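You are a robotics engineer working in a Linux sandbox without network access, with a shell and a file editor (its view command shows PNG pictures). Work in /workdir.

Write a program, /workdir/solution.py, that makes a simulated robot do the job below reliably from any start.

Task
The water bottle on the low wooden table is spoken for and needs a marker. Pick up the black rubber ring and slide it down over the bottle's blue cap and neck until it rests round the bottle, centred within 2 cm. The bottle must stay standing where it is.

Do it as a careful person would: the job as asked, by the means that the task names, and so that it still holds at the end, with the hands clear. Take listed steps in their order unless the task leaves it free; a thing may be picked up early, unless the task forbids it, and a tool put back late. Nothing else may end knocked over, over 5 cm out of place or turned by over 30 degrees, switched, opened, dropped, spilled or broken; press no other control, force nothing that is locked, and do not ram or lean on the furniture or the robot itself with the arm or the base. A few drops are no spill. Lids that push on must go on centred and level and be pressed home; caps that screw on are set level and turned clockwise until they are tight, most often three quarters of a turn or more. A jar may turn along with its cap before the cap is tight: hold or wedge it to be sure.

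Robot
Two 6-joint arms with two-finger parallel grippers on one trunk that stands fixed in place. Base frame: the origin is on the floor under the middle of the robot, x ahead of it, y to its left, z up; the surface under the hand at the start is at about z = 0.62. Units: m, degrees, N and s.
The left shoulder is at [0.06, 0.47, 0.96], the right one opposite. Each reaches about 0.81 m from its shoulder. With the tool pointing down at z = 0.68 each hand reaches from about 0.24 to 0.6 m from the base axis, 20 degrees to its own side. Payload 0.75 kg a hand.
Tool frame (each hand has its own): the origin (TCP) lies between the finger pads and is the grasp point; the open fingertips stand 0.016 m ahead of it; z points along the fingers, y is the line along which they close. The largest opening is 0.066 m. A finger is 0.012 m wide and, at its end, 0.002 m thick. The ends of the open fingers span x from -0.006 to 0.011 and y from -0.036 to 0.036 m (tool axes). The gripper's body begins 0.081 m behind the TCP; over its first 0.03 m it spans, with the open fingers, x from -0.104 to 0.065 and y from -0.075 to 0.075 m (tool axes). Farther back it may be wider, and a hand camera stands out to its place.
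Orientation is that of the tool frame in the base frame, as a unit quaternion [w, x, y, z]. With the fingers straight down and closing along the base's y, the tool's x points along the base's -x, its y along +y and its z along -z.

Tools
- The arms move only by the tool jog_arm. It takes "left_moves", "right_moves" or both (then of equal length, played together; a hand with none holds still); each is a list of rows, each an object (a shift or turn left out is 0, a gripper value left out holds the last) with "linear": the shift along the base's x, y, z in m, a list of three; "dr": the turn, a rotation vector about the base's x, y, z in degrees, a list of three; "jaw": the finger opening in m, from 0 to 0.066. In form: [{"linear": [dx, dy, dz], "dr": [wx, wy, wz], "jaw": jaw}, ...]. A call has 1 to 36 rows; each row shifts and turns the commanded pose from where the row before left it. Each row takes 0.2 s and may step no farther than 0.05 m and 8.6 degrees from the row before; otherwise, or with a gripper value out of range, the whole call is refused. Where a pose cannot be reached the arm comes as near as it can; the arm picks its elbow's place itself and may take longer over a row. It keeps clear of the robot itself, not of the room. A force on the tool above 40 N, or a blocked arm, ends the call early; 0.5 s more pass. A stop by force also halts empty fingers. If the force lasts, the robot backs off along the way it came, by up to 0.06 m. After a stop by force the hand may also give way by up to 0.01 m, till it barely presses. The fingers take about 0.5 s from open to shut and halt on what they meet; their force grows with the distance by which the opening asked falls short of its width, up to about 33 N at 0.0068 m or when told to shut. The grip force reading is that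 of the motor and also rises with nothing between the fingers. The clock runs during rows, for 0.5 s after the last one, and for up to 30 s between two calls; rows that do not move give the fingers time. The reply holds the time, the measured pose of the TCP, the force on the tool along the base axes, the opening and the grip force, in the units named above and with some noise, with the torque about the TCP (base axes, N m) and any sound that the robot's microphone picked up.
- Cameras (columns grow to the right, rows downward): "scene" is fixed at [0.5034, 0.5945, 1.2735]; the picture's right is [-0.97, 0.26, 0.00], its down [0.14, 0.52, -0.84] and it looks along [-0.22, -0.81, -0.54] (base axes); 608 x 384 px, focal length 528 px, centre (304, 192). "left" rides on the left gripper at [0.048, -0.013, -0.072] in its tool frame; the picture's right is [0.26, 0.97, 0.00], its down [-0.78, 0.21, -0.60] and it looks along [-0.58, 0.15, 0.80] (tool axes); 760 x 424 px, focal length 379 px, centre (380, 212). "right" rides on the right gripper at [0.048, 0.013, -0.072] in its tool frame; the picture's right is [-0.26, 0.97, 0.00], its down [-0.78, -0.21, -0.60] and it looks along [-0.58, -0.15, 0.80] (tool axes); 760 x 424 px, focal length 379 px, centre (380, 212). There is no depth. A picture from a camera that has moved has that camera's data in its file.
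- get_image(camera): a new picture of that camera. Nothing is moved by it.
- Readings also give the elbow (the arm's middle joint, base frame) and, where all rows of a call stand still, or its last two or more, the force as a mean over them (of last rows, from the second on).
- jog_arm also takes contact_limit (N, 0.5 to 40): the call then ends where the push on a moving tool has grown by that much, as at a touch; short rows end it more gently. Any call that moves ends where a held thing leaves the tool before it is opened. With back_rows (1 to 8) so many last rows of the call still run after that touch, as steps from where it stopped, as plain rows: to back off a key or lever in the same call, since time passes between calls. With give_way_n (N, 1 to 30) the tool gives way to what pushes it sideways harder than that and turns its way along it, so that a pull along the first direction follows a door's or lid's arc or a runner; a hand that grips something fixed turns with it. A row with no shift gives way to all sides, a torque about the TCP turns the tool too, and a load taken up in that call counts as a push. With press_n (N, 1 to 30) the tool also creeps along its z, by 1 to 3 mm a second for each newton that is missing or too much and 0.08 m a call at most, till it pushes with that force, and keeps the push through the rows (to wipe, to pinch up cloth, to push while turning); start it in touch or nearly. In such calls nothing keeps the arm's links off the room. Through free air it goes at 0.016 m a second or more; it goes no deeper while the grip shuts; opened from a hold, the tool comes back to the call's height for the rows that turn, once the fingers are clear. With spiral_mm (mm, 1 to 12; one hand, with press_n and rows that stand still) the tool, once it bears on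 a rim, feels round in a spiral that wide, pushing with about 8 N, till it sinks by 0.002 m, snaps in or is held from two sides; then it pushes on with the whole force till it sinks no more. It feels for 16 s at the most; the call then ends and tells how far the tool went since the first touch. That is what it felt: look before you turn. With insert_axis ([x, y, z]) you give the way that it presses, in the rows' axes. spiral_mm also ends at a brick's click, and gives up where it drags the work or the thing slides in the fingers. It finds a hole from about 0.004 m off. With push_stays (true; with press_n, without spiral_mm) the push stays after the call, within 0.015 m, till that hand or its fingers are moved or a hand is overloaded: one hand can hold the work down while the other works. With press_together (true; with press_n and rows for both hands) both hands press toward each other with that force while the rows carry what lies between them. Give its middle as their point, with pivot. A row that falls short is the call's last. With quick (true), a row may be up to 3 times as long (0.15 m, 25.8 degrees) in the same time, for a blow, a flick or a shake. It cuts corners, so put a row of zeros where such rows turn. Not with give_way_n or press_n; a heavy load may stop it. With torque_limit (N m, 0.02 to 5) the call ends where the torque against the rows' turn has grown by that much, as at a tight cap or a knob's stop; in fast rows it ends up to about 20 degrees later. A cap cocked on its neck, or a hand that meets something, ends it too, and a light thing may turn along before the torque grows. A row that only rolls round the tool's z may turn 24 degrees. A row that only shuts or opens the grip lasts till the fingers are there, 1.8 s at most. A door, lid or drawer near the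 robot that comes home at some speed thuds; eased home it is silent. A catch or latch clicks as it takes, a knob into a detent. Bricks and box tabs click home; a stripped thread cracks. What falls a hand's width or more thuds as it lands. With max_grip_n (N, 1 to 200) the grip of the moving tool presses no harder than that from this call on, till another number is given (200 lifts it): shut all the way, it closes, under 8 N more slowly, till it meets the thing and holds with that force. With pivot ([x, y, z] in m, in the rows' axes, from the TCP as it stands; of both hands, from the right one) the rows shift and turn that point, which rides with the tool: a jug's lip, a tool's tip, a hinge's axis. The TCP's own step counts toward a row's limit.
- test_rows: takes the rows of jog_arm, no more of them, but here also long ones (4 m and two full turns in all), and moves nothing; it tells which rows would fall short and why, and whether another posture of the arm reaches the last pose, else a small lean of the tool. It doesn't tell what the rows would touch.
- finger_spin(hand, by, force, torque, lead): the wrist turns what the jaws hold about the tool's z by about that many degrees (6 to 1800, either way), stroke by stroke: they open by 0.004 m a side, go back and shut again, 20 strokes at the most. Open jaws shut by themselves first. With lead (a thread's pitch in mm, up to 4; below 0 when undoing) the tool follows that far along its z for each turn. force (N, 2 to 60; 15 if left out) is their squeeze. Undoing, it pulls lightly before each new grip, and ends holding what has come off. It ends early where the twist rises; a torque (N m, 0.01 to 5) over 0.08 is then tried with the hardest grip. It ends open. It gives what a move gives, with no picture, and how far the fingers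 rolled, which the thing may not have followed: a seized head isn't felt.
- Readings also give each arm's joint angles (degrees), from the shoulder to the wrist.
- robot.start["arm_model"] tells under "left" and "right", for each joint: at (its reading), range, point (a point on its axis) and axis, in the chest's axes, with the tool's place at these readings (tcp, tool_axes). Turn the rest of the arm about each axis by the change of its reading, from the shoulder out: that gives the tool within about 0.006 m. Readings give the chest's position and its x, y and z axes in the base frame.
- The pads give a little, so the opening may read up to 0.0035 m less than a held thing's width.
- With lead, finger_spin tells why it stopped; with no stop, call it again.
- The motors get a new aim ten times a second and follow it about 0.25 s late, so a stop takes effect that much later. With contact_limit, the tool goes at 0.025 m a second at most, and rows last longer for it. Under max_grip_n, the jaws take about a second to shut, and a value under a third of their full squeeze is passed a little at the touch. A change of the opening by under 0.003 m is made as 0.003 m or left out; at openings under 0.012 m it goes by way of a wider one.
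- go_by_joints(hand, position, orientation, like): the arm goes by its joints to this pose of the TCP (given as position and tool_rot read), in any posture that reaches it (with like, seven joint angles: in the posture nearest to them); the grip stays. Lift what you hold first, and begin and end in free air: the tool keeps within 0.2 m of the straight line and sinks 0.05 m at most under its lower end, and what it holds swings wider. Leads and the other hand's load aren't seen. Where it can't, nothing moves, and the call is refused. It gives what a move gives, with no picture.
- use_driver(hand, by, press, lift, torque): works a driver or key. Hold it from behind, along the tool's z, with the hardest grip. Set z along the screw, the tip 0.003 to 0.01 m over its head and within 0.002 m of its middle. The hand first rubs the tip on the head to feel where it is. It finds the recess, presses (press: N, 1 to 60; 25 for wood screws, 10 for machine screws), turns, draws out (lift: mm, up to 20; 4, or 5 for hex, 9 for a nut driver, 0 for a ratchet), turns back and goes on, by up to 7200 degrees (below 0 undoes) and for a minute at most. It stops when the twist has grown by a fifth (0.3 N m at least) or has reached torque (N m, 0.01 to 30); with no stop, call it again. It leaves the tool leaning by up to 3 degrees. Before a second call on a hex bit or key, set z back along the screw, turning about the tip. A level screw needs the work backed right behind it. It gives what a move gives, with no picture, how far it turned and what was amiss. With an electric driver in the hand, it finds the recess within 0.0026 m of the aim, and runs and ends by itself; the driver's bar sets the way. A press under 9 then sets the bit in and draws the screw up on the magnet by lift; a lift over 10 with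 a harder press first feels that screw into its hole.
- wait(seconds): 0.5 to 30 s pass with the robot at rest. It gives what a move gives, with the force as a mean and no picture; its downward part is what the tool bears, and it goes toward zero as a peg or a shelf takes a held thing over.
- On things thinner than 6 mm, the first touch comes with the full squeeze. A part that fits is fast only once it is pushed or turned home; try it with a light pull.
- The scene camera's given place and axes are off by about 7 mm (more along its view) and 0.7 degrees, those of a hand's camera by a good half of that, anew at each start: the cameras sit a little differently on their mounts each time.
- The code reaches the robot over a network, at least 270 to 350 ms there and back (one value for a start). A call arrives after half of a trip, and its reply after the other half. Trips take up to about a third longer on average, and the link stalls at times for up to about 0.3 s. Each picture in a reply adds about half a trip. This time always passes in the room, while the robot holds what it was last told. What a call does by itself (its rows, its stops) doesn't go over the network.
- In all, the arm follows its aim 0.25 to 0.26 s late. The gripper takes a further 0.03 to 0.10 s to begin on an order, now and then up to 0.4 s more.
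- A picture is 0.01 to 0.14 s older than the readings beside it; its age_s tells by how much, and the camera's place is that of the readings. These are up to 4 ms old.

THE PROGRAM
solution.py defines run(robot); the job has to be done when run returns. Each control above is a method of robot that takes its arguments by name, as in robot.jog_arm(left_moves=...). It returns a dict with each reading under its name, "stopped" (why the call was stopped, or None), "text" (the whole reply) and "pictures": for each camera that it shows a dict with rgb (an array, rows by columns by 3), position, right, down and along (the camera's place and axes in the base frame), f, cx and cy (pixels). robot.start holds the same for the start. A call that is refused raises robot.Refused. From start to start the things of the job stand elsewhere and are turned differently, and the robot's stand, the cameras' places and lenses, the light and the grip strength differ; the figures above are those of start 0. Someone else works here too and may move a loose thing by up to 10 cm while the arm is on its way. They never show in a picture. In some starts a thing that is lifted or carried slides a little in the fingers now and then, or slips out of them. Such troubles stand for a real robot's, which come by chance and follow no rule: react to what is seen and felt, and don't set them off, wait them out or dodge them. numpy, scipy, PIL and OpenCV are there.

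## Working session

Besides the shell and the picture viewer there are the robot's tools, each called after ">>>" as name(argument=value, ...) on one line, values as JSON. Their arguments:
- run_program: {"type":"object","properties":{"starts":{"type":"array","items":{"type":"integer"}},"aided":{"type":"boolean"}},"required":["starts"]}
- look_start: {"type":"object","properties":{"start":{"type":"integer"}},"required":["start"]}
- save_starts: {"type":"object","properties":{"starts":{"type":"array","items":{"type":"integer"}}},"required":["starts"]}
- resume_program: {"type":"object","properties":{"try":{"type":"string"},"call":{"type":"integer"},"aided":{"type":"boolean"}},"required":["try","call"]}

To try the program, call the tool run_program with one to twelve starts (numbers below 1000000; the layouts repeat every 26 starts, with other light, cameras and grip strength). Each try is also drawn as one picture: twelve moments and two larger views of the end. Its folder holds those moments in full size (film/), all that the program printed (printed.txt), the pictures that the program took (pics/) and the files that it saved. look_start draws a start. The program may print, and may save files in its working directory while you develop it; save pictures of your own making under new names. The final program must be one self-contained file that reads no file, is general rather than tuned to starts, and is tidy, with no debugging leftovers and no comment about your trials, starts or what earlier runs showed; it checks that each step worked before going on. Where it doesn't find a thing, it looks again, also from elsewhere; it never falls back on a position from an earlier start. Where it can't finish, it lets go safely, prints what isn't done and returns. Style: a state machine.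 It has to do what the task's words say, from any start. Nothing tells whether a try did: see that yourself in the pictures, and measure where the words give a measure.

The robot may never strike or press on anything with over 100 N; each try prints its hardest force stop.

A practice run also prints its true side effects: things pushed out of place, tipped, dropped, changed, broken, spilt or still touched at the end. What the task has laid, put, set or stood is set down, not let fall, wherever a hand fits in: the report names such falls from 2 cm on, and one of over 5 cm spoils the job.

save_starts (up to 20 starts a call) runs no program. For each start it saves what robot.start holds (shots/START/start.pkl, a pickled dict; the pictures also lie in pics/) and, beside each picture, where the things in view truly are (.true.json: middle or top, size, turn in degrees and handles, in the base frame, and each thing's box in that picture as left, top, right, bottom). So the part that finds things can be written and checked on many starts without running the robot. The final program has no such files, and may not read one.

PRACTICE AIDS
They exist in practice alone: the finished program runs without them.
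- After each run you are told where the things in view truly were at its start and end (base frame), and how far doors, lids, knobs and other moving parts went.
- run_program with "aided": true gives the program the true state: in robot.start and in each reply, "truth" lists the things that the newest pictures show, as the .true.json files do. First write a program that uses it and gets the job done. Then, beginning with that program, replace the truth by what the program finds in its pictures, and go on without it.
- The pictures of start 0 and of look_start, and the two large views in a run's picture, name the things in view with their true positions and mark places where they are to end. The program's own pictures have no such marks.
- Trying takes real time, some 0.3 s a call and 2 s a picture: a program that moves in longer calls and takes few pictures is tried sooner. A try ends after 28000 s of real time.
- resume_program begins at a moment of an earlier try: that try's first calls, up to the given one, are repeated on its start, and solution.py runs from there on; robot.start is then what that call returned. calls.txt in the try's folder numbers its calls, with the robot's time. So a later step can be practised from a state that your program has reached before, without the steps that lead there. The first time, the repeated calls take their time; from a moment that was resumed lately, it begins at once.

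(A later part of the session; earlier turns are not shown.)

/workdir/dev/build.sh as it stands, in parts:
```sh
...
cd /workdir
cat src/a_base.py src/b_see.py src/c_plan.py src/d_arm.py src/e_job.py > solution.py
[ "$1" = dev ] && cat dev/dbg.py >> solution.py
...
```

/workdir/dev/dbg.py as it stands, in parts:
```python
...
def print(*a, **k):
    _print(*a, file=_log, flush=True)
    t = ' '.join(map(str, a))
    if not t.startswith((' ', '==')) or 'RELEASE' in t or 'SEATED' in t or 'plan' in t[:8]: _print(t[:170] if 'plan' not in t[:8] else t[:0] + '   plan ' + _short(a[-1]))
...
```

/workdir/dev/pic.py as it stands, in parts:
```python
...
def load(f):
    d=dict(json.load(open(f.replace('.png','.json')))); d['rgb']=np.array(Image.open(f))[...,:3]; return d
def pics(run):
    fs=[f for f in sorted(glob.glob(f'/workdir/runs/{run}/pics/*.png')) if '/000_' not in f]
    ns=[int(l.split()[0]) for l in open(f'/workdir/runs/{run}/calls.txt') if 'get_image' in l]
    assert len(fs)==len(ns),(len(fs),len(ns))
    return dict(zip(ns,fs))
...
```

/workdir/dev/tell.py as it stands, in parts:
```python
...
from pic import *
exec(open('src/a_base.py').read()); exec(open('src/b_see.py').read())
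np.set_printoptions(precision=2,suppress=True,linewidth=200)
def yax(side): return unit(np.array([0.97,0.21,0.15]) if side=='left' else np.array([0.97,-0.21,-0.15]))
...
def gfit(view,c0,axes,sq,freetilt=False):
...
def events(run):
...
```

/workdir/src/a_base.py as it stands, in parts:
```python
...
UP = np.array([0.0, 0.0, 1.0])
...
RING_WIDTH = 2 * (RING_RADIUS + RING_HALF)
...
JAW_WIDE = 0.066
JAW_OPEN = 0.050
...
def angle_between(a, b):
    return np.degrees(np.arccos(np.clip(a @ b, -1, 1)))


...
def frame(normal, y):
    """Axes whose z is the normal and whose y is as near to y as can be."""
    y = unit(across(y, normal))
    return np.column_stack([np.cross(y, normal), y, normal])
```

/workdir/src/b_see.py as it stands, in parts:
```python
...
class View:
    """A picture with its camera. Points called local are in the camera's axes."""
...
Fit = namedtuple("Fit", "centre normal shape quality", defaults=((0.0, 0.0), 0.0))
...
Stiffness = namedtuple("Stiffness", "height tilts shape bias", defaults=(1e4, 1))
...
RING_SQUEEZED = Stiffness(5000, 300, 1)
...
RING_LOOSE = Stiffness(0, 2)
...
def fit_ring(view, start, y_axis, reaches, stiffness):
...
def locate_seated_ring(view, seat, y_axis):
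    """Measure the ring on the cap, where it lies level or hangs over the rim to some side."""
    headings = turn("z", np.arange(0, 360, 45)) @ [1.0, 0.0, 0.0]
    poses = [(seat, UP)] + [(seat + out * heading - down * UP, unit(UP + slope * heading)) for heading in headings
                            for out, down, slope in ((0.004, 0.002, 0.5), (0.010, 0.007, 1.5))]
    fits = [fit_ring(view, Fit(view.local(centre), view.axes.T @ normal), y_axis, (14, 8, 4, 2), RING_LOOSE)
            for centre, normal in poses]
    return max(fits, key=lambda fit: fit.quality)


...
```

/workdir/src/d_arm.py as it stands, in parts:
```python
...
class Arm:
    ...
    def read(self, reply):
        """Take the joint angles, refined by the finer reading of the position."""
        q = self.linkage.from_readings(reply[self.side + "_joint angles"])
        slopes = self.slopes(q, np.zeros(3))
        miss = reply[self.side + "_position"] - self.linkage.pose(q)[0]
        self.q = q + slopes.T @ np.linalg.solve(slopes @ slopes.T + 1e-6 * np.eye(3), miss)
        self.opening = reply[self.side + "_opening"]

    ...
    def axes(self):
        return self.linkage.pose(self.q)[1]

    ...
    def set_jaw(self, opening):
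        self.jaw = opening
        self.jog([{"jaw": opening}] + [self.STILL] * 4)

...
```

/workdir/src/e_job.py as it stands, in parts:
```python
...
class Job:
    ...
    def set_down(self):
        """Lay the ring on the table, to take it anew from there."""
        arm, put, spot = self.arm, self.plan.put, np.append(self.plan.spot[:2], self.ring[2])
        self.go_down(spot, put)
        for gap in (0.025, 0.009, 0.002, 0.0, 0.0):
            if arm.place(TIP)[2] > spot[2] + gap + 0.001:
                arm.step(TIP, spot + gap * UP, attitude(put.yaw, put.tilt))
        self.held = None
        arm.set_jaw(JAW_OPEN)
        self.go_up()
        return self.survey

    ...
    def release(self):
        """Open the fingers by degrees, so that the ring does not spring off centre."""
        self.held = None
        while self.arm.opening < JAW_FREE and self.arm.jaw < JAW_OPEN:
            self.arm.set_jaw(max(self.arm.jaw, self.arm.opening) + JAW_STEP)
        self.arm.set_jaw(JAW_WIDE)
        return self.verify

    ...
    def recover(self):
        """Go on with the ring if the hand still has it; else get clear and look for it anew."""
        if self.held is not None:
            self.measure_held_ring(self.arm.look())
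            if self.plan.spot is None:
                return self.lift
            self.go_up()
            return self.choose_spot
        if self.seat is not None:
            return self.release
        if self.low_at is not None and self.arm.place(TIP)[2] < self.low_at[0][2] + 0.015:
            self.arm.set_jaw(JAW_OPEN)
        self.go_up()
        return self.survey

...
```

```bash
cd /workdir; python3 - <<'E'
def rep(a,b,n=1):
    global s
    assert s.count(a)==n,(a,s.count(a)); s=s.replace(a,b)
p='src/e_job.py'; s=open(p).read()
rep('''        self.arm.set_jaw(JAW_WIDE)
        return self.verify''','''        self.arm.set_jaw(JAW_OPEN)
        return self.verify''')
rep('''        """Lay the ring on the table, to take it anew from there."""''','''        """Lay the ring on the table, to take it anew from there. The fingers stay just clear of the table."""''')
rep("for gap in (0.025, 0.009, 0.002, 0.0, 0.0):","for gap in (0.025, 0.010, 0.004, 0.003):")
open(p,'w').write(s)
p='src/b_see.py'; s=open(p).read()
rep('''            for centre, normal in poses]
    return max(fits, key=lambda fit: fit.quality)''','''            for centre, normal in poses]
    return max(fits, key=lambda fit: fit.quality - 0.003 * angle_between(view.axes @ fit.normal, UP))''')
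open(p,'w').write(s)
E
cat > dev/tgrip.py <<'E'
import sys; sys.path.insert(0,'dev')
from tell import *
rng=np.random.default_rng(0); E={}
for run in sys.argv[1:]:
    P=pics(run)
    for n0,c,op,ns in events(run):
        if op is None or len(ns)<2: continue
        side='left' if 'left' in P[n0] else 'right'; y=yax(side); v0=View(load(P[n0])); v=View(load(P[ns[0]])); v1=View(load(P[ns[1]]))
        f0=fit_ring(v0,Fit(c,v0.axes.T@UP),y,(8,4,2,2),RING_LOOSE); axes=frame(f0.normal,y)
        x,a,b,phi,q,*_=gfit(v,f0.centre,axes,1-op/RING_WIDTH); ref=f0.centre+axes[:,:2]@x[:2]
        st=Fit(f0.centre+axes[:,:2]@rng.uniform(-.001,.001,2),f0.normal,(1-op/RING_WIDTH,0.))
        o=f'{run:12s} ref b {1-b:.3f} phi {phi:5.1f} q{q:.2f} |'
        for name,reaches,stiff in (('a',(12,6,3,2),RING_SQUEEZED),('b',(8,4,3,2,2),RING_SQUEEZED),('c',(8,4,3,2,2),Stiffness(5000,300,(100,10)))):
            f=fit_ring(v,st,y,reaches,stiff); o+=f' {f.shape[0]:.3f} {np.degrees(f.shape[1]):5.1f} q{f.quality:.2f} dz {(f.centre-ref)[2]*1000:5.2f} |'
            E.setdefault(name,[]).append((f.centre-ref)[2]*1000)
        print(o)
for k,e in E.items(): print(k,np.mean(e),np.std(e),np.abs(e).max())
E
python3 dev/tgrip.py $(ls runs | grep "^03[012]")
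```

```text
030_start10  ref b 0.276 phi  -0.1 q0.91 | 0.276   0.1 q0.92 dz  0.14 | 0.276   0.0 q0.91 dz  0.13 | 0.280   0.2 q0.92 dz  0.05 |
030_start10  ref b 0.232 phi  -0.1 q0.86 | 0.232   0.1 q0.86 dz  0.00 | 0.232   0.2 q0.86 dz  0.01 | 0.236   0.1 q0.86 dz -0.09 |
030_start12  ref b 0.299 phi  -3.5 q0.85 | 0.299   3.5 q0.86 dz  0.01 | 0.298   3.5 q0.85 dz  0.01 | 0.299   3.4 q0.85 dz  0.01 |
030_start14  ref b 0.270 phi  -2.7 q0.74 | 0.270   2.7 q0.75 dz  0.04 | 0.270   2.5 q0.75 dz  0.04 | 0.273   2.7 q0.75 dz -0.03 |
030_start15  ref b 0.297 phi  -2.1 q0.94 | 0.298   2.1 q0.94 dz  0.01 | 0.297   2.1 q0.94 dz  0.01 | 0.297   2.0 q0.94 dz  0.02 |
030_start15  ref b 0.280 phi   0.3 q0.51 | 0.280  -0.2 q0.51 dz -0.05 | 0.280  -0.2 q0.52 dz -0.06 | 0.284  -0.2 q0.51 dz -0.11 |
030_start16  ref b 0.295 phi   1.1 q0.93 | 0.296  -1.1 q0.93 dz  0.04 | 0.295  -1.2 q0.93 dz  0.05 | 0.297  -1.1 q0.93 dz -0.00 |
030_start16  ref b 0.292 phi   2.2 q0.68 | 0.292  -2.0 q0.68 dz -0.03 | 0.292  -2.1 q0.68 dz -0.04 | 0.294  -1.9 q0.68 dz -0.06 |
030_start3   ref b 0.259 phi   0.1 q0.71 | 0.258  -0.2 q0.72 dz -0.02 | 0.258  -0.1 q0.71 dz -0.04 | 0.261  -0.0 q0.72 dz -0.07 |
030_start4   ref b 0.294 phi   0.8 q0.54 | 0.294  -0.8 q0.54 dz -0.02 | 0.294  -0.6 q0.53 dz -0.02 | 0.297  -0.6 q0.54 dz -0.05 |
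030_start7   ref b 0.278 phi  -0.8 q0.82 | 0.278   0.8 q0.82 dz -0.07 | 0.278   0.8 q0.81 dz -0.08 | 0.281   0.8 q0.82 dz -0.14 |
031_start17  ref b 0.282 phi  -3.7 q0.91 | 0.282   3.7 q0.91 dz  0.09 | 0.282   3.8 q0.91 dz  0.09 | 0.283   3.7 q0.91 dz  0.08 |
031_start17  ref b 0.223 phi   0.5 q0.86 | 0.223  -0.3 q0.86 dz -0.07 | 0.223  -0.3 q0.86 dz -0.05 | 0.227  -0.3 q0.86 dz -0.15 |
031_start18  ref b 0.273 phi   0.0 q0.84 | 0.274  -0.2 q0.84 dz  0.03 | 0.274  -0.0 q0.84 dz  0.02 | 0.277   0.1 q0.85 dz -0.06 |
031_start19  ref b 0.271 phi  -0.2 q0.81 | 0.271   0.2 q0.80 dz -0.14 | 0.271   0.1 q0.78 dz -0.13 | 0.275  -0.0 q0.81 dz -0.27 |
031_start19  ref b 0.231 phi  -1.9 q0.76 | 0.231   1.7 q0.76 dz -0.03 | 0.230   1.6 q0.76 dz -0.03 | 0.236   1.7 q0.76 dz -0.15 |
031_start20  ref b 0.267 phi  -3.5 q0.67 | 0.266   3.7 q0.67 dz -0.18 | 0.267   3.6 q0.66 dz -0.19 | 0.269   3.6 q0.67 dz -0.23 |
031_start21  ref b 0.275 phi  -4.3 q0.89 | 0.275   4.3 q0.89 dz -0.01 | 0.275   4.4 q0.89 dz -0.01 | 0.276   4.3 q0.89 dz -0.03 |
031_start22  ref b 0.271 phi  -0.2 q0.90 | 0.271   0.3 q0.91 dz -0.07 | 0.271   0.2 q0.91 dz -0.07 | 0.273   0.2 q0.90 dz -0.11 |
031_start23  ref b 0.274 phi   0.5 q0.95 | 0.274  -0.5 q0.94 dz  0.04 | 0.274  -0.5 q0.94 dz  0.05 | 0.276  -0.4 q0.94 dz  0.01 |
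031_start24  ref b 0.276 phi  -0.1 q0.91 | 0.276   0.1 q0.91 dz  0.18 | 0.276   0.2 q0.91 dz  0.17 | 0.281   0.0 q0.89 dz  0.07 |
031_start24  ref b 0.279 phi  -0.4 q0.76 | 0.278   0.5 q0.76 dz -0.01 | 0.278   0.4 q0.76 dz -0.01 | 0.280   0.5 q0.76 dz -0.04 |
031_start25  ref b 0.303 phi  -3.7 q0.94 | 0.303   3.7 q0.94 dz -0.03 | 0.303   3.6 q0.94 dz -0.04 | 0.305   3.6 q0.94 dz -0.09 |
031_start25  ref b 0.274 phi   1.3 q0.79 | 0.275  -1.3 q0.79 dz -0.04 | 0.274  -1.3 q0.79 dz -0.03 | 0.276  -1.2 q0.79 dz -0.08 |
032_start1   ref b 0.278 phi   0.5 q0.81 | 0.279  -0.3 q0.81 dz  0.02 | 0.279  -0.3 q0.81 dz  0.02 | 0.281  -0.2 q0.81 dz -0.04 |
032_start12  ref b 0.297 phi  -2.7 q0.90 | 0.297   2.7 q0.90 dz  0.07 | 0.297   2.7 q0.90 dz  0.06 | 0.298   2.7 q0.90 dz  0.03 |
032_start14  ref b 0.278 phi  -0.5 q0.73 | 0.277   0.5 q0.72 dz -0.00 | 0.277   0.5 q0.73 dz -0.00 | 0.279   0.4 q0.72 dz -0.03 |
032_start17  ref b 0.282 phi  -4.0 q0.91 | 0.282   4.0 q0.92 dz  0.06 | 0.282   4.0 q0.92 dz  0.06 | 0.282   3.9 q0.93 dz  0.05 |
032_start17  ref b 0.267 phi   0.2 q0.84 | 0.267  -0.2 q0.84 dz  0.05 | 0.267  -0.2 q0.84 dz  0.03 | 0.271  -0.1 q0.84 dz -0.04 |
032_start18  ref b 0.274 phi   1.0 q0.80 | 0.273  -0.9 q0.80 dz -0.10 | 0.274  -0.9 q0.79 dz -0.10 | 0.276  -0.9 q0.79 dz -0.16 |
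032_start19  ref b 0.240 phi  -0.3 q0.88 | 0.240   0.2 q0.87 dz -0.07 | 0.240   0.3 q0.87 dz -0.07 | 0.245   0.2 q0.89 dz -0.22 |
032_start20  ref b 0.297 phi  -4.2 q0.66 | 0.297   4.2 q0.67 dz  0.09 | 0.297   4.1 q0.66 dz  0.08 | 0.297   4.0 q0.66 dz  0.09 |
032_start22  ref b 0.269 phi  -0.1 q0.92 | 0.269   0.1 q0.91 dz -0.02 | 0.269   0.2 q0.92 dz -0.02 | 0.271   0.2 q0.92 dz -0.07 |
032_start5   ref b 0.284 phi  -3.5 q0.94 | 0.284   3.5 q0.94 dz  0.01 | 0.284   3.5 q0.94 dz  0.01 | 0.285   3.4 q0.94 dz -0.00 |
032_start5   ref b 0.245 phi  -0.0 q0.81 | 0.245  -0.0 q0.81 dz -0.00 | 0.246  -0.0 q0.81 dz  0.00 | 0.247   0.0 q0.81 dz -0.04 |
032_start6   ref b 0.283 phi  -3.7 q0.95 | 0.284   3.7 q0.95 dz  0.04 | 0.284   3.7 q0.95 dz  0.03 | 0.285   3.7 q0.95 dz  0.01 |
a -0.0017258149857026412 0.07013898400811827 0.18356620804266255
b -0.0025436580506046605 0.06882737836231775 0.1916115531533924
c -0.05368906899709073 0.08498407343208203 0.26506919824612063
```

```bash
cd /workdir; ls; wc -l src/*; cat dev/build.sh; cat src/a_base* src/b_see*
```

```text
__pycache__
dev
pics
runs
shots
solution.py
src
start0
   86 src/a_base.py
  313 src/b_see.py
  179 src/c_plan.py
  146 src/d_arm.py
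  444 src/e_job.py
 1168 total
#!/bin/sh
cd /workdir
cat src/a_base.py src/b_see.py src/c_plan.py src/d_arm.py src/e_job.py > solution.py
[ "$1" = dev ] && cat dev/dbg.py >> solution.py
python3 -c "import solution" && rm -rf __pycache__
"""Put the black rubber ring on the water bottle, level and centred on its blue cap.

The job is a state machine (class Job). The scene camera tells roughly where the ring and the cap
are. All fine work is done from the hand camera, which sees fingertips, ring and cap in one picture,
so that the errors of the arm's readings drop out. Lengths are in m and angles in degrees.
"""
from collections import namedtuple
from functools import partial

import cv2
import numpy as np
from scipy import ndimage
from scipy.optimize import least_squares
from scipy.spatial.transform import Rotation

UP = np.array([0.0, 0.0, 1.0])
LEVEL = np.array([1.0, 1.0, 0.0])
TABLE_Z = 0.62

RING_RADIUS = 0.0154  # of the wall's centre line
RING_HALF = 0.0025  # half the wall's width and height
RING_CHAMFER = 0.0012
RING_WIDTH = 2 * (RING_RADIUS + RING_HALF)
RING_Z = TABLE_Z + RING_HALF

CAP_Z = TABLE_Z + 0.225  # height of the cap's upper rim
CAP_TOP_RADIUS, CAP_SKIRT_RADIUS, CAP_HEIGHT, CAP_SIDES = 0.0143, 0.0153, 0.0077, 10
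SEAT_HEIGHT = 0.0043  # of the ring's middle over the rim, when the ring comes to bear

JAW_WIDE = 0.066
JAW_OPEN = 0.050
JAW_FREE = 0.0375  # just clear of the ring
JAW_HOLD = 0.0265  # the soft ring is held only once it is squashed this far
JAW_STEP = 0.0031  # the least change that the jaws make
TIP = np.array([0.0025, 0.0, 0.016])  # middle of the fingertips' ends, tool axes
TIP_HALF_WIDTH = 0.005
TIP_CLEARANCE = 0.0008  # over the table, as the fingers close

TRAVEL_Z = CAP_Z + 0.055  # fingertip height at which the hand passes over the bottle
HOVER = np.array([0.015, 0.0, -0.06])  # from a thing to the fingertips at the first close look, tool axes


def unit(v):
    return v / np.linalg.norm(v, axis=-1, keepdims=True)


def grid(*steps):
    return np.stack(np.meshgrid(*steps), -1).reshape(-1, len(steps))


def turn(axis, degrees):
    """Rotation matrices about 'x', 'y' or 'z', one for each angle."""
    vector = np.multiply.outer(np.radians(degrees), np.eye(3)["xyz".index(axis)])
    return Rotation.from_rotvec(vector.reshape(-1, 3)).as_matrix().reshape(*np.shape(degrees), 3, 3)


def attitude(yaw, tilt):
    """Tool axes with the fingers down, their ends level, and tilted toward the heading yaw."""
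    return turn("z", yaw) @ turn("y", 180.0 - np.asarray(tilt))


def angle_between(a, b):
    return np.degrees(np.arccos(np.clip(a @ b, -1, 1)))


def align(a, b):
    """The smallest rotation that takes direction a to direction b."""
    return Rotation.align_vectors(b, a)[0].as_matrix()


def rotation_vector(start, end):
    """The turn from one set of axes to another."""
    return Rotation.from_matrix(end @ start.T).as_rotvec(degrees=True)


def across(v, normal):
    """The part of v at right angles to the normal."""
    return v - normal * (v @ normal)


def frame(normal, y):
    """Axes whose z is the normal and whose y is as near to y as can be."""
    y = unit(across(y, normal))
    return np.column_stack([np.cross(y, normal), y, normal])


# ------------------------------------------------------------------ finding things in pictures

class View:
    """A picture with its camera. Points called local are in the camera's axes."""

    def __init__(self, picture):
        self.rgb = np.asarray(picture["rgb"], np.float32)
        self.origin = np.array(picture["position"], float)
        self.axes = Rotation.from_matrix(
            np.column_stack([picture["right"], picture["down"], picture["along"]])).as_matrix()
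        self.focal = picture["f"]
        self.centre = np.array([picture["cx"], picture["cy"]]) - 0.5

    def turn_about(self, pivot, rotation):
        self.origin = pivot + rotation @ (self.origin - pivot)
        self.axes = rotation @ self.axes

    def local(self, points):
        return (points - self.origin) @ self.axes

    def base(self, local):
        return self.origin + local @ self.axes.T

    def pixels(self, local):
        return local[..., :2] / np.maximum(local[..., 2:], 1e-3) * self.focal + self.centre

    def ray(self, pixel):
        return np.append((pixel - self.centre) / self.focal, 1.0)

    def on_level(self, pixel, z):
        """Where a pixel's ray meets the height z, or None."""
        way = self.axes @ self.ray(pixel)
        distance = (z - self.origin[2]) / way[2] if way[2] < 0 else -1
        return self.origin + distance * way if distance > 0 else None

    def sample(self, image, pixels):
        """An image's values at a grid of pixels, and which of these lie inside the picture."""
        inside = ((pixels >= 0) & (pixels <= np.array(image.shape[1::-1]) - 1)).all(-1)
        pixels = np.clip(pixels, -10, 1e4).astype(np.float32)
        return cv2.remap(image, pixels[..., 0], pixels[..., 1], cv2.INTER_CUBIC), inside


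MAP_STEP = 0.0015
MAP = np.stack(np.meshgrid(np.arange(0.12, 0.78, MAP_STEP), np.arange(-0.6, 0.7, MAP_STEP), RING_Z,
                           indexing="ij"), -1)[:, :, 0]


def table_map(view):
    """The picture as seen straight down on the table, and which parts of that the camera sees."""
    return view.sample(view.rgb, view.pixels(view.local(MAP)))


def find_ring(view, least_score=0.72):
    """The place on the table of a black circle of the ring's size, lighter inside and out, or None."""
    top, seen = table_map(view)
    light = np.where(seen, np.log(np.clip(top[..., 0], 0, 255) + 12), np.nan).astype(np.float32)
    darkest = cv2.erode(np.where(seen, light, 9), np.ones((3, 3), np.uint8))

    def shifted(image, radius, angle):
        offset = np.round(radius / MAP_STEP * np.array([np.cos(angle), np.sin(angle)])).astype(int)
        return np.roll(image, -offset, (0, 1))

    total, count = np.zeros(seen.shape), np.zeros(seen.shape)
    for angle in np.linspace(0, 2 * np.pi, 20, endpoint=False):
        around = np.minimum(shifted(light, 0.0235, angle), shifted(light, 0.006, angle))
        contrast = np.clip(around - shifted(darkest, RING_RADIUS, angle), -0.3, 0.9)
        total += np.nan_to_num(contrast)
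        count += np.isfinite(contrast)
    score = ndimage.uniform_filter(total / np.maximum(count, 11), 3)
    best = np.unravel_index(score.argmax(), score.shape)
    return MAP[best].copy() if score[best] > least_score else None


def is_blue(colours):
    red, green, blue = np.moveaxis(colours, -1, 0)
    return (blue - red > 0.25 * (blue + red) + 5) & (blue > 0.9 * green)


def shows_cap(view, place):
    """Whether the picture has the cap's colour around a place on its top."""
    steps = np.linspace(-0.008, 0.008, 9)
    colours, inside = view.sample(view.rgb, view.pixels(view.local(place + grid(steps, steps, [0])[None])))
    return (is_blue(colours) & inside).mean() > 0.25


def find_cap(view):
    """The place of the cap: a blue spot of its size at its height, with a pale neck below. Or None."""
    labels, _ = ndimage.label(ndimage.binary_opening(is_blue(cv2.GaussianBlur(view.rgb, (0, 0), 0.8))))
    found = []
    for number, box in enumerate(ndimage.find_objects(labels), 1):
        rows, columns = np.nonzero(labels[box] == number)
        pixel = np.array([columns.mean() + box[1].start, rows.mean() + box[0].start])
        place = view.on_level(pixel, CAP_Z - 0.002)
        if place is None or not (0.15 < place[0] < 0.8 and abs(place[1]) < 0.7):
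            continue
        size = len(rows) / (np.pi * (CAP_TOP_RADIUS * view.focal / view.local(place)[2]) ** 2)
        body = place - np.linspace(0.03, 0.09, 7)[None, :, None] * UP
        colours, inside = view.sample(view.rgb, view.pixels(view.local(body)))
        pale = (colours[..., 2] > 0.8 * colours[..., 0]) & (colours.min(-1) > 70)
        if 0.3 < size < 1.8:
            found.append((abs(np.log(size)) + 1.5 * (inside & ~pale).mean(), place))
    misfit, place = min(found, key=lambda option: option[0], default=(np.inf, None))
    return np.array([place[0], place[1], CAP_Z]) if misfit < 1.4 else None


def find_free_spots(view, ring):
    """Spots between the two arms that the picture shows to be bare table for 6 cm around."""
    top, seen = table_map(view)
    from_ring = np.linalg.norm(MAP - ring, axis=-1)
    beside_ring = seen & (from_ring > 0.035) & (from_ring < 0.06)
    if not beside_ring.any():
        return []
    tone = np.log(np.clip(cv2.blur(top, (3, 3)), 0, 255) + 10)
    tone -= np.median(tone[beside_ring], 0)
    wood = seen & (np.abs(tone.mean(-1)) < 0.45) & (np.abs(tone[..., 0] - tone[..., 1]) < 0.11)
    wood &= np.abs(tone[..., 0] - tone[..., 2]) < 0.3
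    free = ndimage.distance_transform_edt(wood | (from_ring < 0.035)) * MAP_STEP > 0.06
    free &= (np.abs(MAP[..., 1]) < 0.3) & (MAP[..., 0] > 0.25) & (MAP[..., 0] < 0.52) & (from_ring > 0.04)
    return list(MAP[::14, ::14][free[::14, ::14]])


# ------------------------------------------------------------------ measuring ring, cap and fingertips

# A fitted thing, in the camera's axes. Quality is the share of its outline that the picture bears out.
Fit = namedtuple("Fit", "centre normal shape quality", defaults=((0.0, 0.0), 0.0))

# How firmly a fit keeps to its start, in pixels per unit: the centre's height along the normal, the
# normal's tilts about x and y, the shape's numbers, and the common bias of all edges.
Stiffness = namedtuple("Stiffness", "height tilts shape bias", defaults=(1e4, 1))
RING_LYING = Stiffness(0, 20)
RING_SQUEEZED = Stiffness(5000, 300, 1)
RING_HELD = Stiffness(0, (2000, 60), (1e4, 30))
RING_NEAR_CAP = Stiffness(0, (2000, 300))
RING_TURNED = Stiffness(0, (2000, 2))
RING_LOOSE = Stiffness(0, 2)
CAP_FAR = Stiffness(400, 30, 1, 30)
CAP_NEAR = Stiffness(400, 1000, 1, 30)
FINGERS = Stiffness(0, 60, 1e6, 30)

RING_SECTION = np.array([(a * r, b * h) for a in (-1, 1) for b in (-1, 1) for r, h in
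                         ((RING_HALF, RING_HALF - RING_CHAMFER), (RING_HALF - RING_CHAMFER, RING_HALF))])
RING_SPOKES = np.linspace(0, 2 * np.pi, 80, endpoint=False)
FINGER_EDGES = np.array([[(0.0099, 0.0127, -0.025), (0.005, 0.0016, 0)], [(0.005, 0, 0), (-0.005, 0, 0)],
                         [(-0.005, 0, 0), (-0.0138, 0.0023, -0.025)]])  # from the middle of a finger's end
EDGE_STEP, EDGE_SIDE = 0.25, 8  # pixels between samples across an edge; samples to either side of it


def outward_normals(tangents, points):
    normals = unit(tangents[:, ::-1] * [1, -1])
    return normals * np.sign(((points - points.mean(0)) * normals).sum())


def ring_outline(view, centre, axes, squash, slant):
    """Pixels of the ring's outer and inner edge, and their normals, which point away from the rubber.

    The ring is squashed by a share of its width, along a line that lies at a slant to the y axis.
    """
    spokes, line = np.column_stack([np.cos(RING_SPOKES), np.sin(RING_SPOKES)]), np.array([np.sin(slant), np.cos(slant)])
    spokes = (spokes - squash * np.outer(spokes @ line, line)) @ axes[:, :2].T
    middle = view.pixels(centre + RING_RADIUS * spokes)
    normals = outward_normals(np.roll(middle, -1, 0) - np.roll(middle, 1, 0), middle)
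    corners = view.pixels(centre + spokes[:, None] * (RING_RADIUS + RING_SECTION[:, :1])
                          + RING_SECTION[:, 1:] * axes[:, 2])
    reach, each = (corners * normals[:, None]).sum(2), np.arange(len(spokes))
    return np.r_[corners[each, reach.argmax(1)], corners[each, reach.argmin(1)]], np.r_[normals, -normals]


def cap_outline(view, centre, axes, phase):
    """Pixels of the cap's upper rim, then of its lower rim, with their outward normals."""
    angles = phase + np.arange(CAP_SIDES + 1) * 2 * np.pi / CAP_SIDES
    spokes = np.column_stack([np.cos(angles), np.sin(angles)]) @ axes[:, :2].T
    side, share = np.repeat(np.arange(CAP_SIDES), 6), np.tile(np.linspace(0.12, 0.88, 6), CAP_SIDES)[:, None]
    points, normals = [], []
    for radius, depth in ((CAP_TOP_RADIUS, 0), (CAP_SKIRT_RADIUS, CAP_HEIGHT)):
        corners = view.pixels(centre - depth * axes[:, 2] + radius * spokes)
        tangents = corners[side + 1] - corners[side]
        points.append(corners[side] + share * tangents)
        normals.append(outward_normals(tangents, points[-1]))
    return np.concatenate(points), np.concatenate(normals)


def finger_outline(view, centre, axes, opening):
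    """Pixels of the edges of both fingers near their ends, with their outward normals."""
    points, normals = [], []
    for side in (-1, 1):
        for start, end in view.pixels(centre + ((FINGER_EDGES + [0, opening / 2, 0]) * [1, side, 1]) @ axes.T):
            points.append(np.linspace(start, end, 16)[2:-2])
            normals.append(np.tile(side * unit((end - start)[::-1] * [-1, 1]), (12, 1)))
    return np.concatenate(points), np.concatenate(normals)


def best_centre(view, image, centre, points, normals, shifts):
    """Of an outline's shifted centres, the one at which the image rises most from inside to outside."""
    centres = centre + shifts
    scales = (centre[2] / centres[:, 2])[:, None, None]
    moved = view.pixels(centres)[:, None] + scales * (points - view.pixels(centre))
    (outer, seen), (inner, _) = (view.sample(image, moved + k * normals) for k in (3, -3))
    return centres[np.nansum(np.clip(outer - inner, -0.2, 0.5) * seen, 1).argmax()]


def nearest_edges(view, image, points, normals, reach, strength):
    """The strongest edge along each normal: its pixel, its strength, and the values before and behind it."""
    steps = np.arange(-reach - EDGE_SIDE * EDGE_STEP, reach + EDGE_SIDE * EDGE_STEP + 0.01, EDGE_STEP)
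    values, inside = view.sample(image, points[:, None] + steps[:, None] * normals[:, None])
    score = strength(np.gradient(values, EDGE_STEP, axis=1))
    each, at = np.arange(len(points)), score[:, EDGE_SIDE:-EDGE_SIDE].argmax(1) + EDGE_SIDE
    before, peak, after = (score[each, at + k] for k in (-2, 0, 2))
    finer = np.clip((before - after) / np.minimum(before - 2 * peak + after, -1e-6), -2, 2) * EDGE_STEP
    edges = points + (steps[at] + finer)[:, None] * normals
    return edges, peak * inside.all(1), values[each, at - EDGE_SIDE], values[each, at + EDGE_SIDE]


def fit_outline(outline, edges_of, start, y_axis, reaches, stiffness):
    """Fit a centre, a normal and a shape to edges, searching ever closer to the outline."""
    axes = frame(start.normal, y_axis)

    def pose(x):
        return x[:3], axes @ Rotation.from_rotvec([x[3], x[4], 0]).as_matrix(), *x[6:]

    def misfit(x):
        gaps = (((outline(*pose(x))[0] - edges) * normals).sum(1) + x[5])[usable]
        return np.r_[gaps / np.sqrt(1 + np.abs(gaps) / max(0.4, reach / 8)),
                     stiffness.height * (x[:3] - start.centre) @ start.normal, x[3:5] * stiffness.tilts,
                     x[5] * stiffness.bias, (x[6:] - start.shape) * stiffness.shape]

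    x = np.r_[start.centre, 0, 0, 0, start.shape]
    scales = [0.001] * 3 + [0.02, 0.02, 0.5] + [0.02] * len(start.shape)
    for reach in reaches:
        points, normals = outline(*pose(x))
        edges, usable = edges_of(points, normals, reach)
        if usable.sum() < 12:
            return start._replace(quality=0.0)
        x = least_squares(misfit, x, x_scale=scales, max_nfev=15).x
    borne_out = (np.abs(misfit(x)[:usable.sum()]) < 0.55).sum() / len(usable)
    return Fit(x[:3], pose(x)[1][:, 2], x[6:], borne_out)


def fit_ring(view, start, y_axis, reaches, stiffness):
    image = cv2.GaussianBlur(view.rgb.max(2), (0, 0), 0.6)

    def edges_of(points, normals, reach):
        edges, peak, rubber, beyond = nearest_edges(view, image, points, normals, reach, lambda slope: slope)
        return edges, (peak > 8) & (rubber < 110) & (beyond > 1.3 * rubber + 25)

    return fit_outline(partial(ring_outline, view), edges_of, start, y_axis, reaches, stiffness)


def hidden_pixels(view, ring, tips, axes, opening):
    """The pixels that the held ring and the fingers cover, and a few more. All is in the camera's axes."""
    hidden = np.zeros(view.rgb.shape[:2], np.uint8)
    rubber = ring_outline(view, ring.centre, frame(ring.normal, axes[:, 1]), *ring.shape)[0]
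    cv2.fillPoly(hidden, [np.round(edge).astype(np.int32) for edge in np.split(rubber, 2)], 1)
    corners = np.concatenate([FINGER_EDGES[0], FINGER_EDGES[2]])
    corners[[0, 3]] += corners[[0, 3]] - corners[[1, 2]]
    for side in (-1, 1):
        finger = view.pixels(tips + ((corners + [0, opening / 2, 0]) * [1, side, 1]) @ axes.T)
        cv2.fillPoly(hidden, [np.round(finger).astype(np.int32)], 1)
    return cv2.dilate(hidden, np.ones((7, 7), np.uint8)).astype(np.float32)


def fit_cap(view, start, y_axis, hidden, stiffness):
    """Measure the cap where it is not hidden. Its shape is the turn of its corners."""
    image = cv2.GaussianBlur(view.rgb, (0, 0), 0.6)
    upper = np.arange(12 * CAP_SIDES) < 6 * CAP_SIDES

    def strength(slope):
        right_way = np.where(upper[:, None], slope[..., 2] < slope[..., 0], slope.sum(2) > 0)
        return np.linalg.norm(slope, axis=2) * right_way

    def edges_of(points, normals, reach):
        edges, peak, within, beyond = nearest_edges(view, image, points, normals, reach, strength)
        skirt_shows = ((points - np.roll(points, len(points) // 2, 0)) * normals).sum(1) > 1.5
        usable = np.where(upper, within[:, 2] > within[:, 0] + 12, skirt_shows & (beyond[:, 0] > 80))
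        return edges, usable & (peak > 6) & (view.sample(hidden, edges[None])[0][0] < 0.5)

    return fit_outline(partial(cap_outline, view), edges_of, start, y_axis, (6, 4, 2), stiffness)


def locate_cap(view, expected, within, y_axis, hidden, stiffness):
    """Search for the cap around the place where it is expected, and measure it."""
    red, _, blue = np.moveaxis(cv2.GaussianBlur(view.rgb, (0, 0), 1.5), -1, 0)
    not_blue = np.where(hidden > 0.5, np.nan, -np.clip((blue - red) / (blue + red + 40), 0, 1))
    centre, normal, steps = view.local(expected), view.axes.T @ UP, np.linspace(-within, within, 55)
    points, normals = (part[:6 * CAP_SIDES] for part in cap_outline(view, centre, frame(normal, y_axis), 0))
    centre = best_centre(view, not_blue, centre, points, normals, grid(steps, steps, [0]) @ view.axes)
    fits = [fit_cap(view, Fit(centre, normal, [phase]), y_axis, hidden, stiffness)
            for phase in np.arange(3) * 2 * np.pi / (3 * CAP_SIDES)]
    return max(fits, key=lambda fit: fit.quality)


def locate_seated_ring(view, seat, y_axis):
    """Measure the ring on the cap, where it lies level or hangs over the rim to some side."""
    headings = turn("z", np.arange(0, 360, 45)) @ [1.0, 0.0, 0.0]
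    poses = [(seat, UP)] + [(seat + out * heading - down * UP, unit(UP + slope * heading)) for heading in headings
                            for out, down, slope in ((0.004, 0.002, 0.5), (0.010, 0.007, 1.5))]
    fits = [fit_ring(view, Fit(view.local(centre), view.axes.T @ normal), y_axis, (14, 8, 4, 2), RING_LOOSE)
            for centre, normal in poses]
    return max(fits, key=lambda fit: fit.quality - 0.003 * angle_between(view.axes @ fit.normal, UP))


def locate_fingertips(view, expected, axes, opening):
    """Search for the middle of the open fingertips' ends, and measure it."""
    image = cv2.GaussianBlur(view.rgb.max(2), (0, 0), 0.6)
    centre, axes, steps = view.local(expected), view.axes.T @ axes, np.linspace(-0.016, 0.016, 25)
    centre = best_centre(view, np.log(image + 10), centre, *finger_outline(view, centre, axes, opening),
                         grid(steps, steps, steps))

    def edges_of(points, normals, reach):
        edges, peak = nearest_edges(view, image, points, normals, reach, lambda slope: slope)[:2]
        return edges, peak > 6

    return fit_outline(partial(finger_outline, view), edges_of, Fit(centre, axes[:, 2], [opening]),
                       axes[:, 1], (5, 2), FINGERS)
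```

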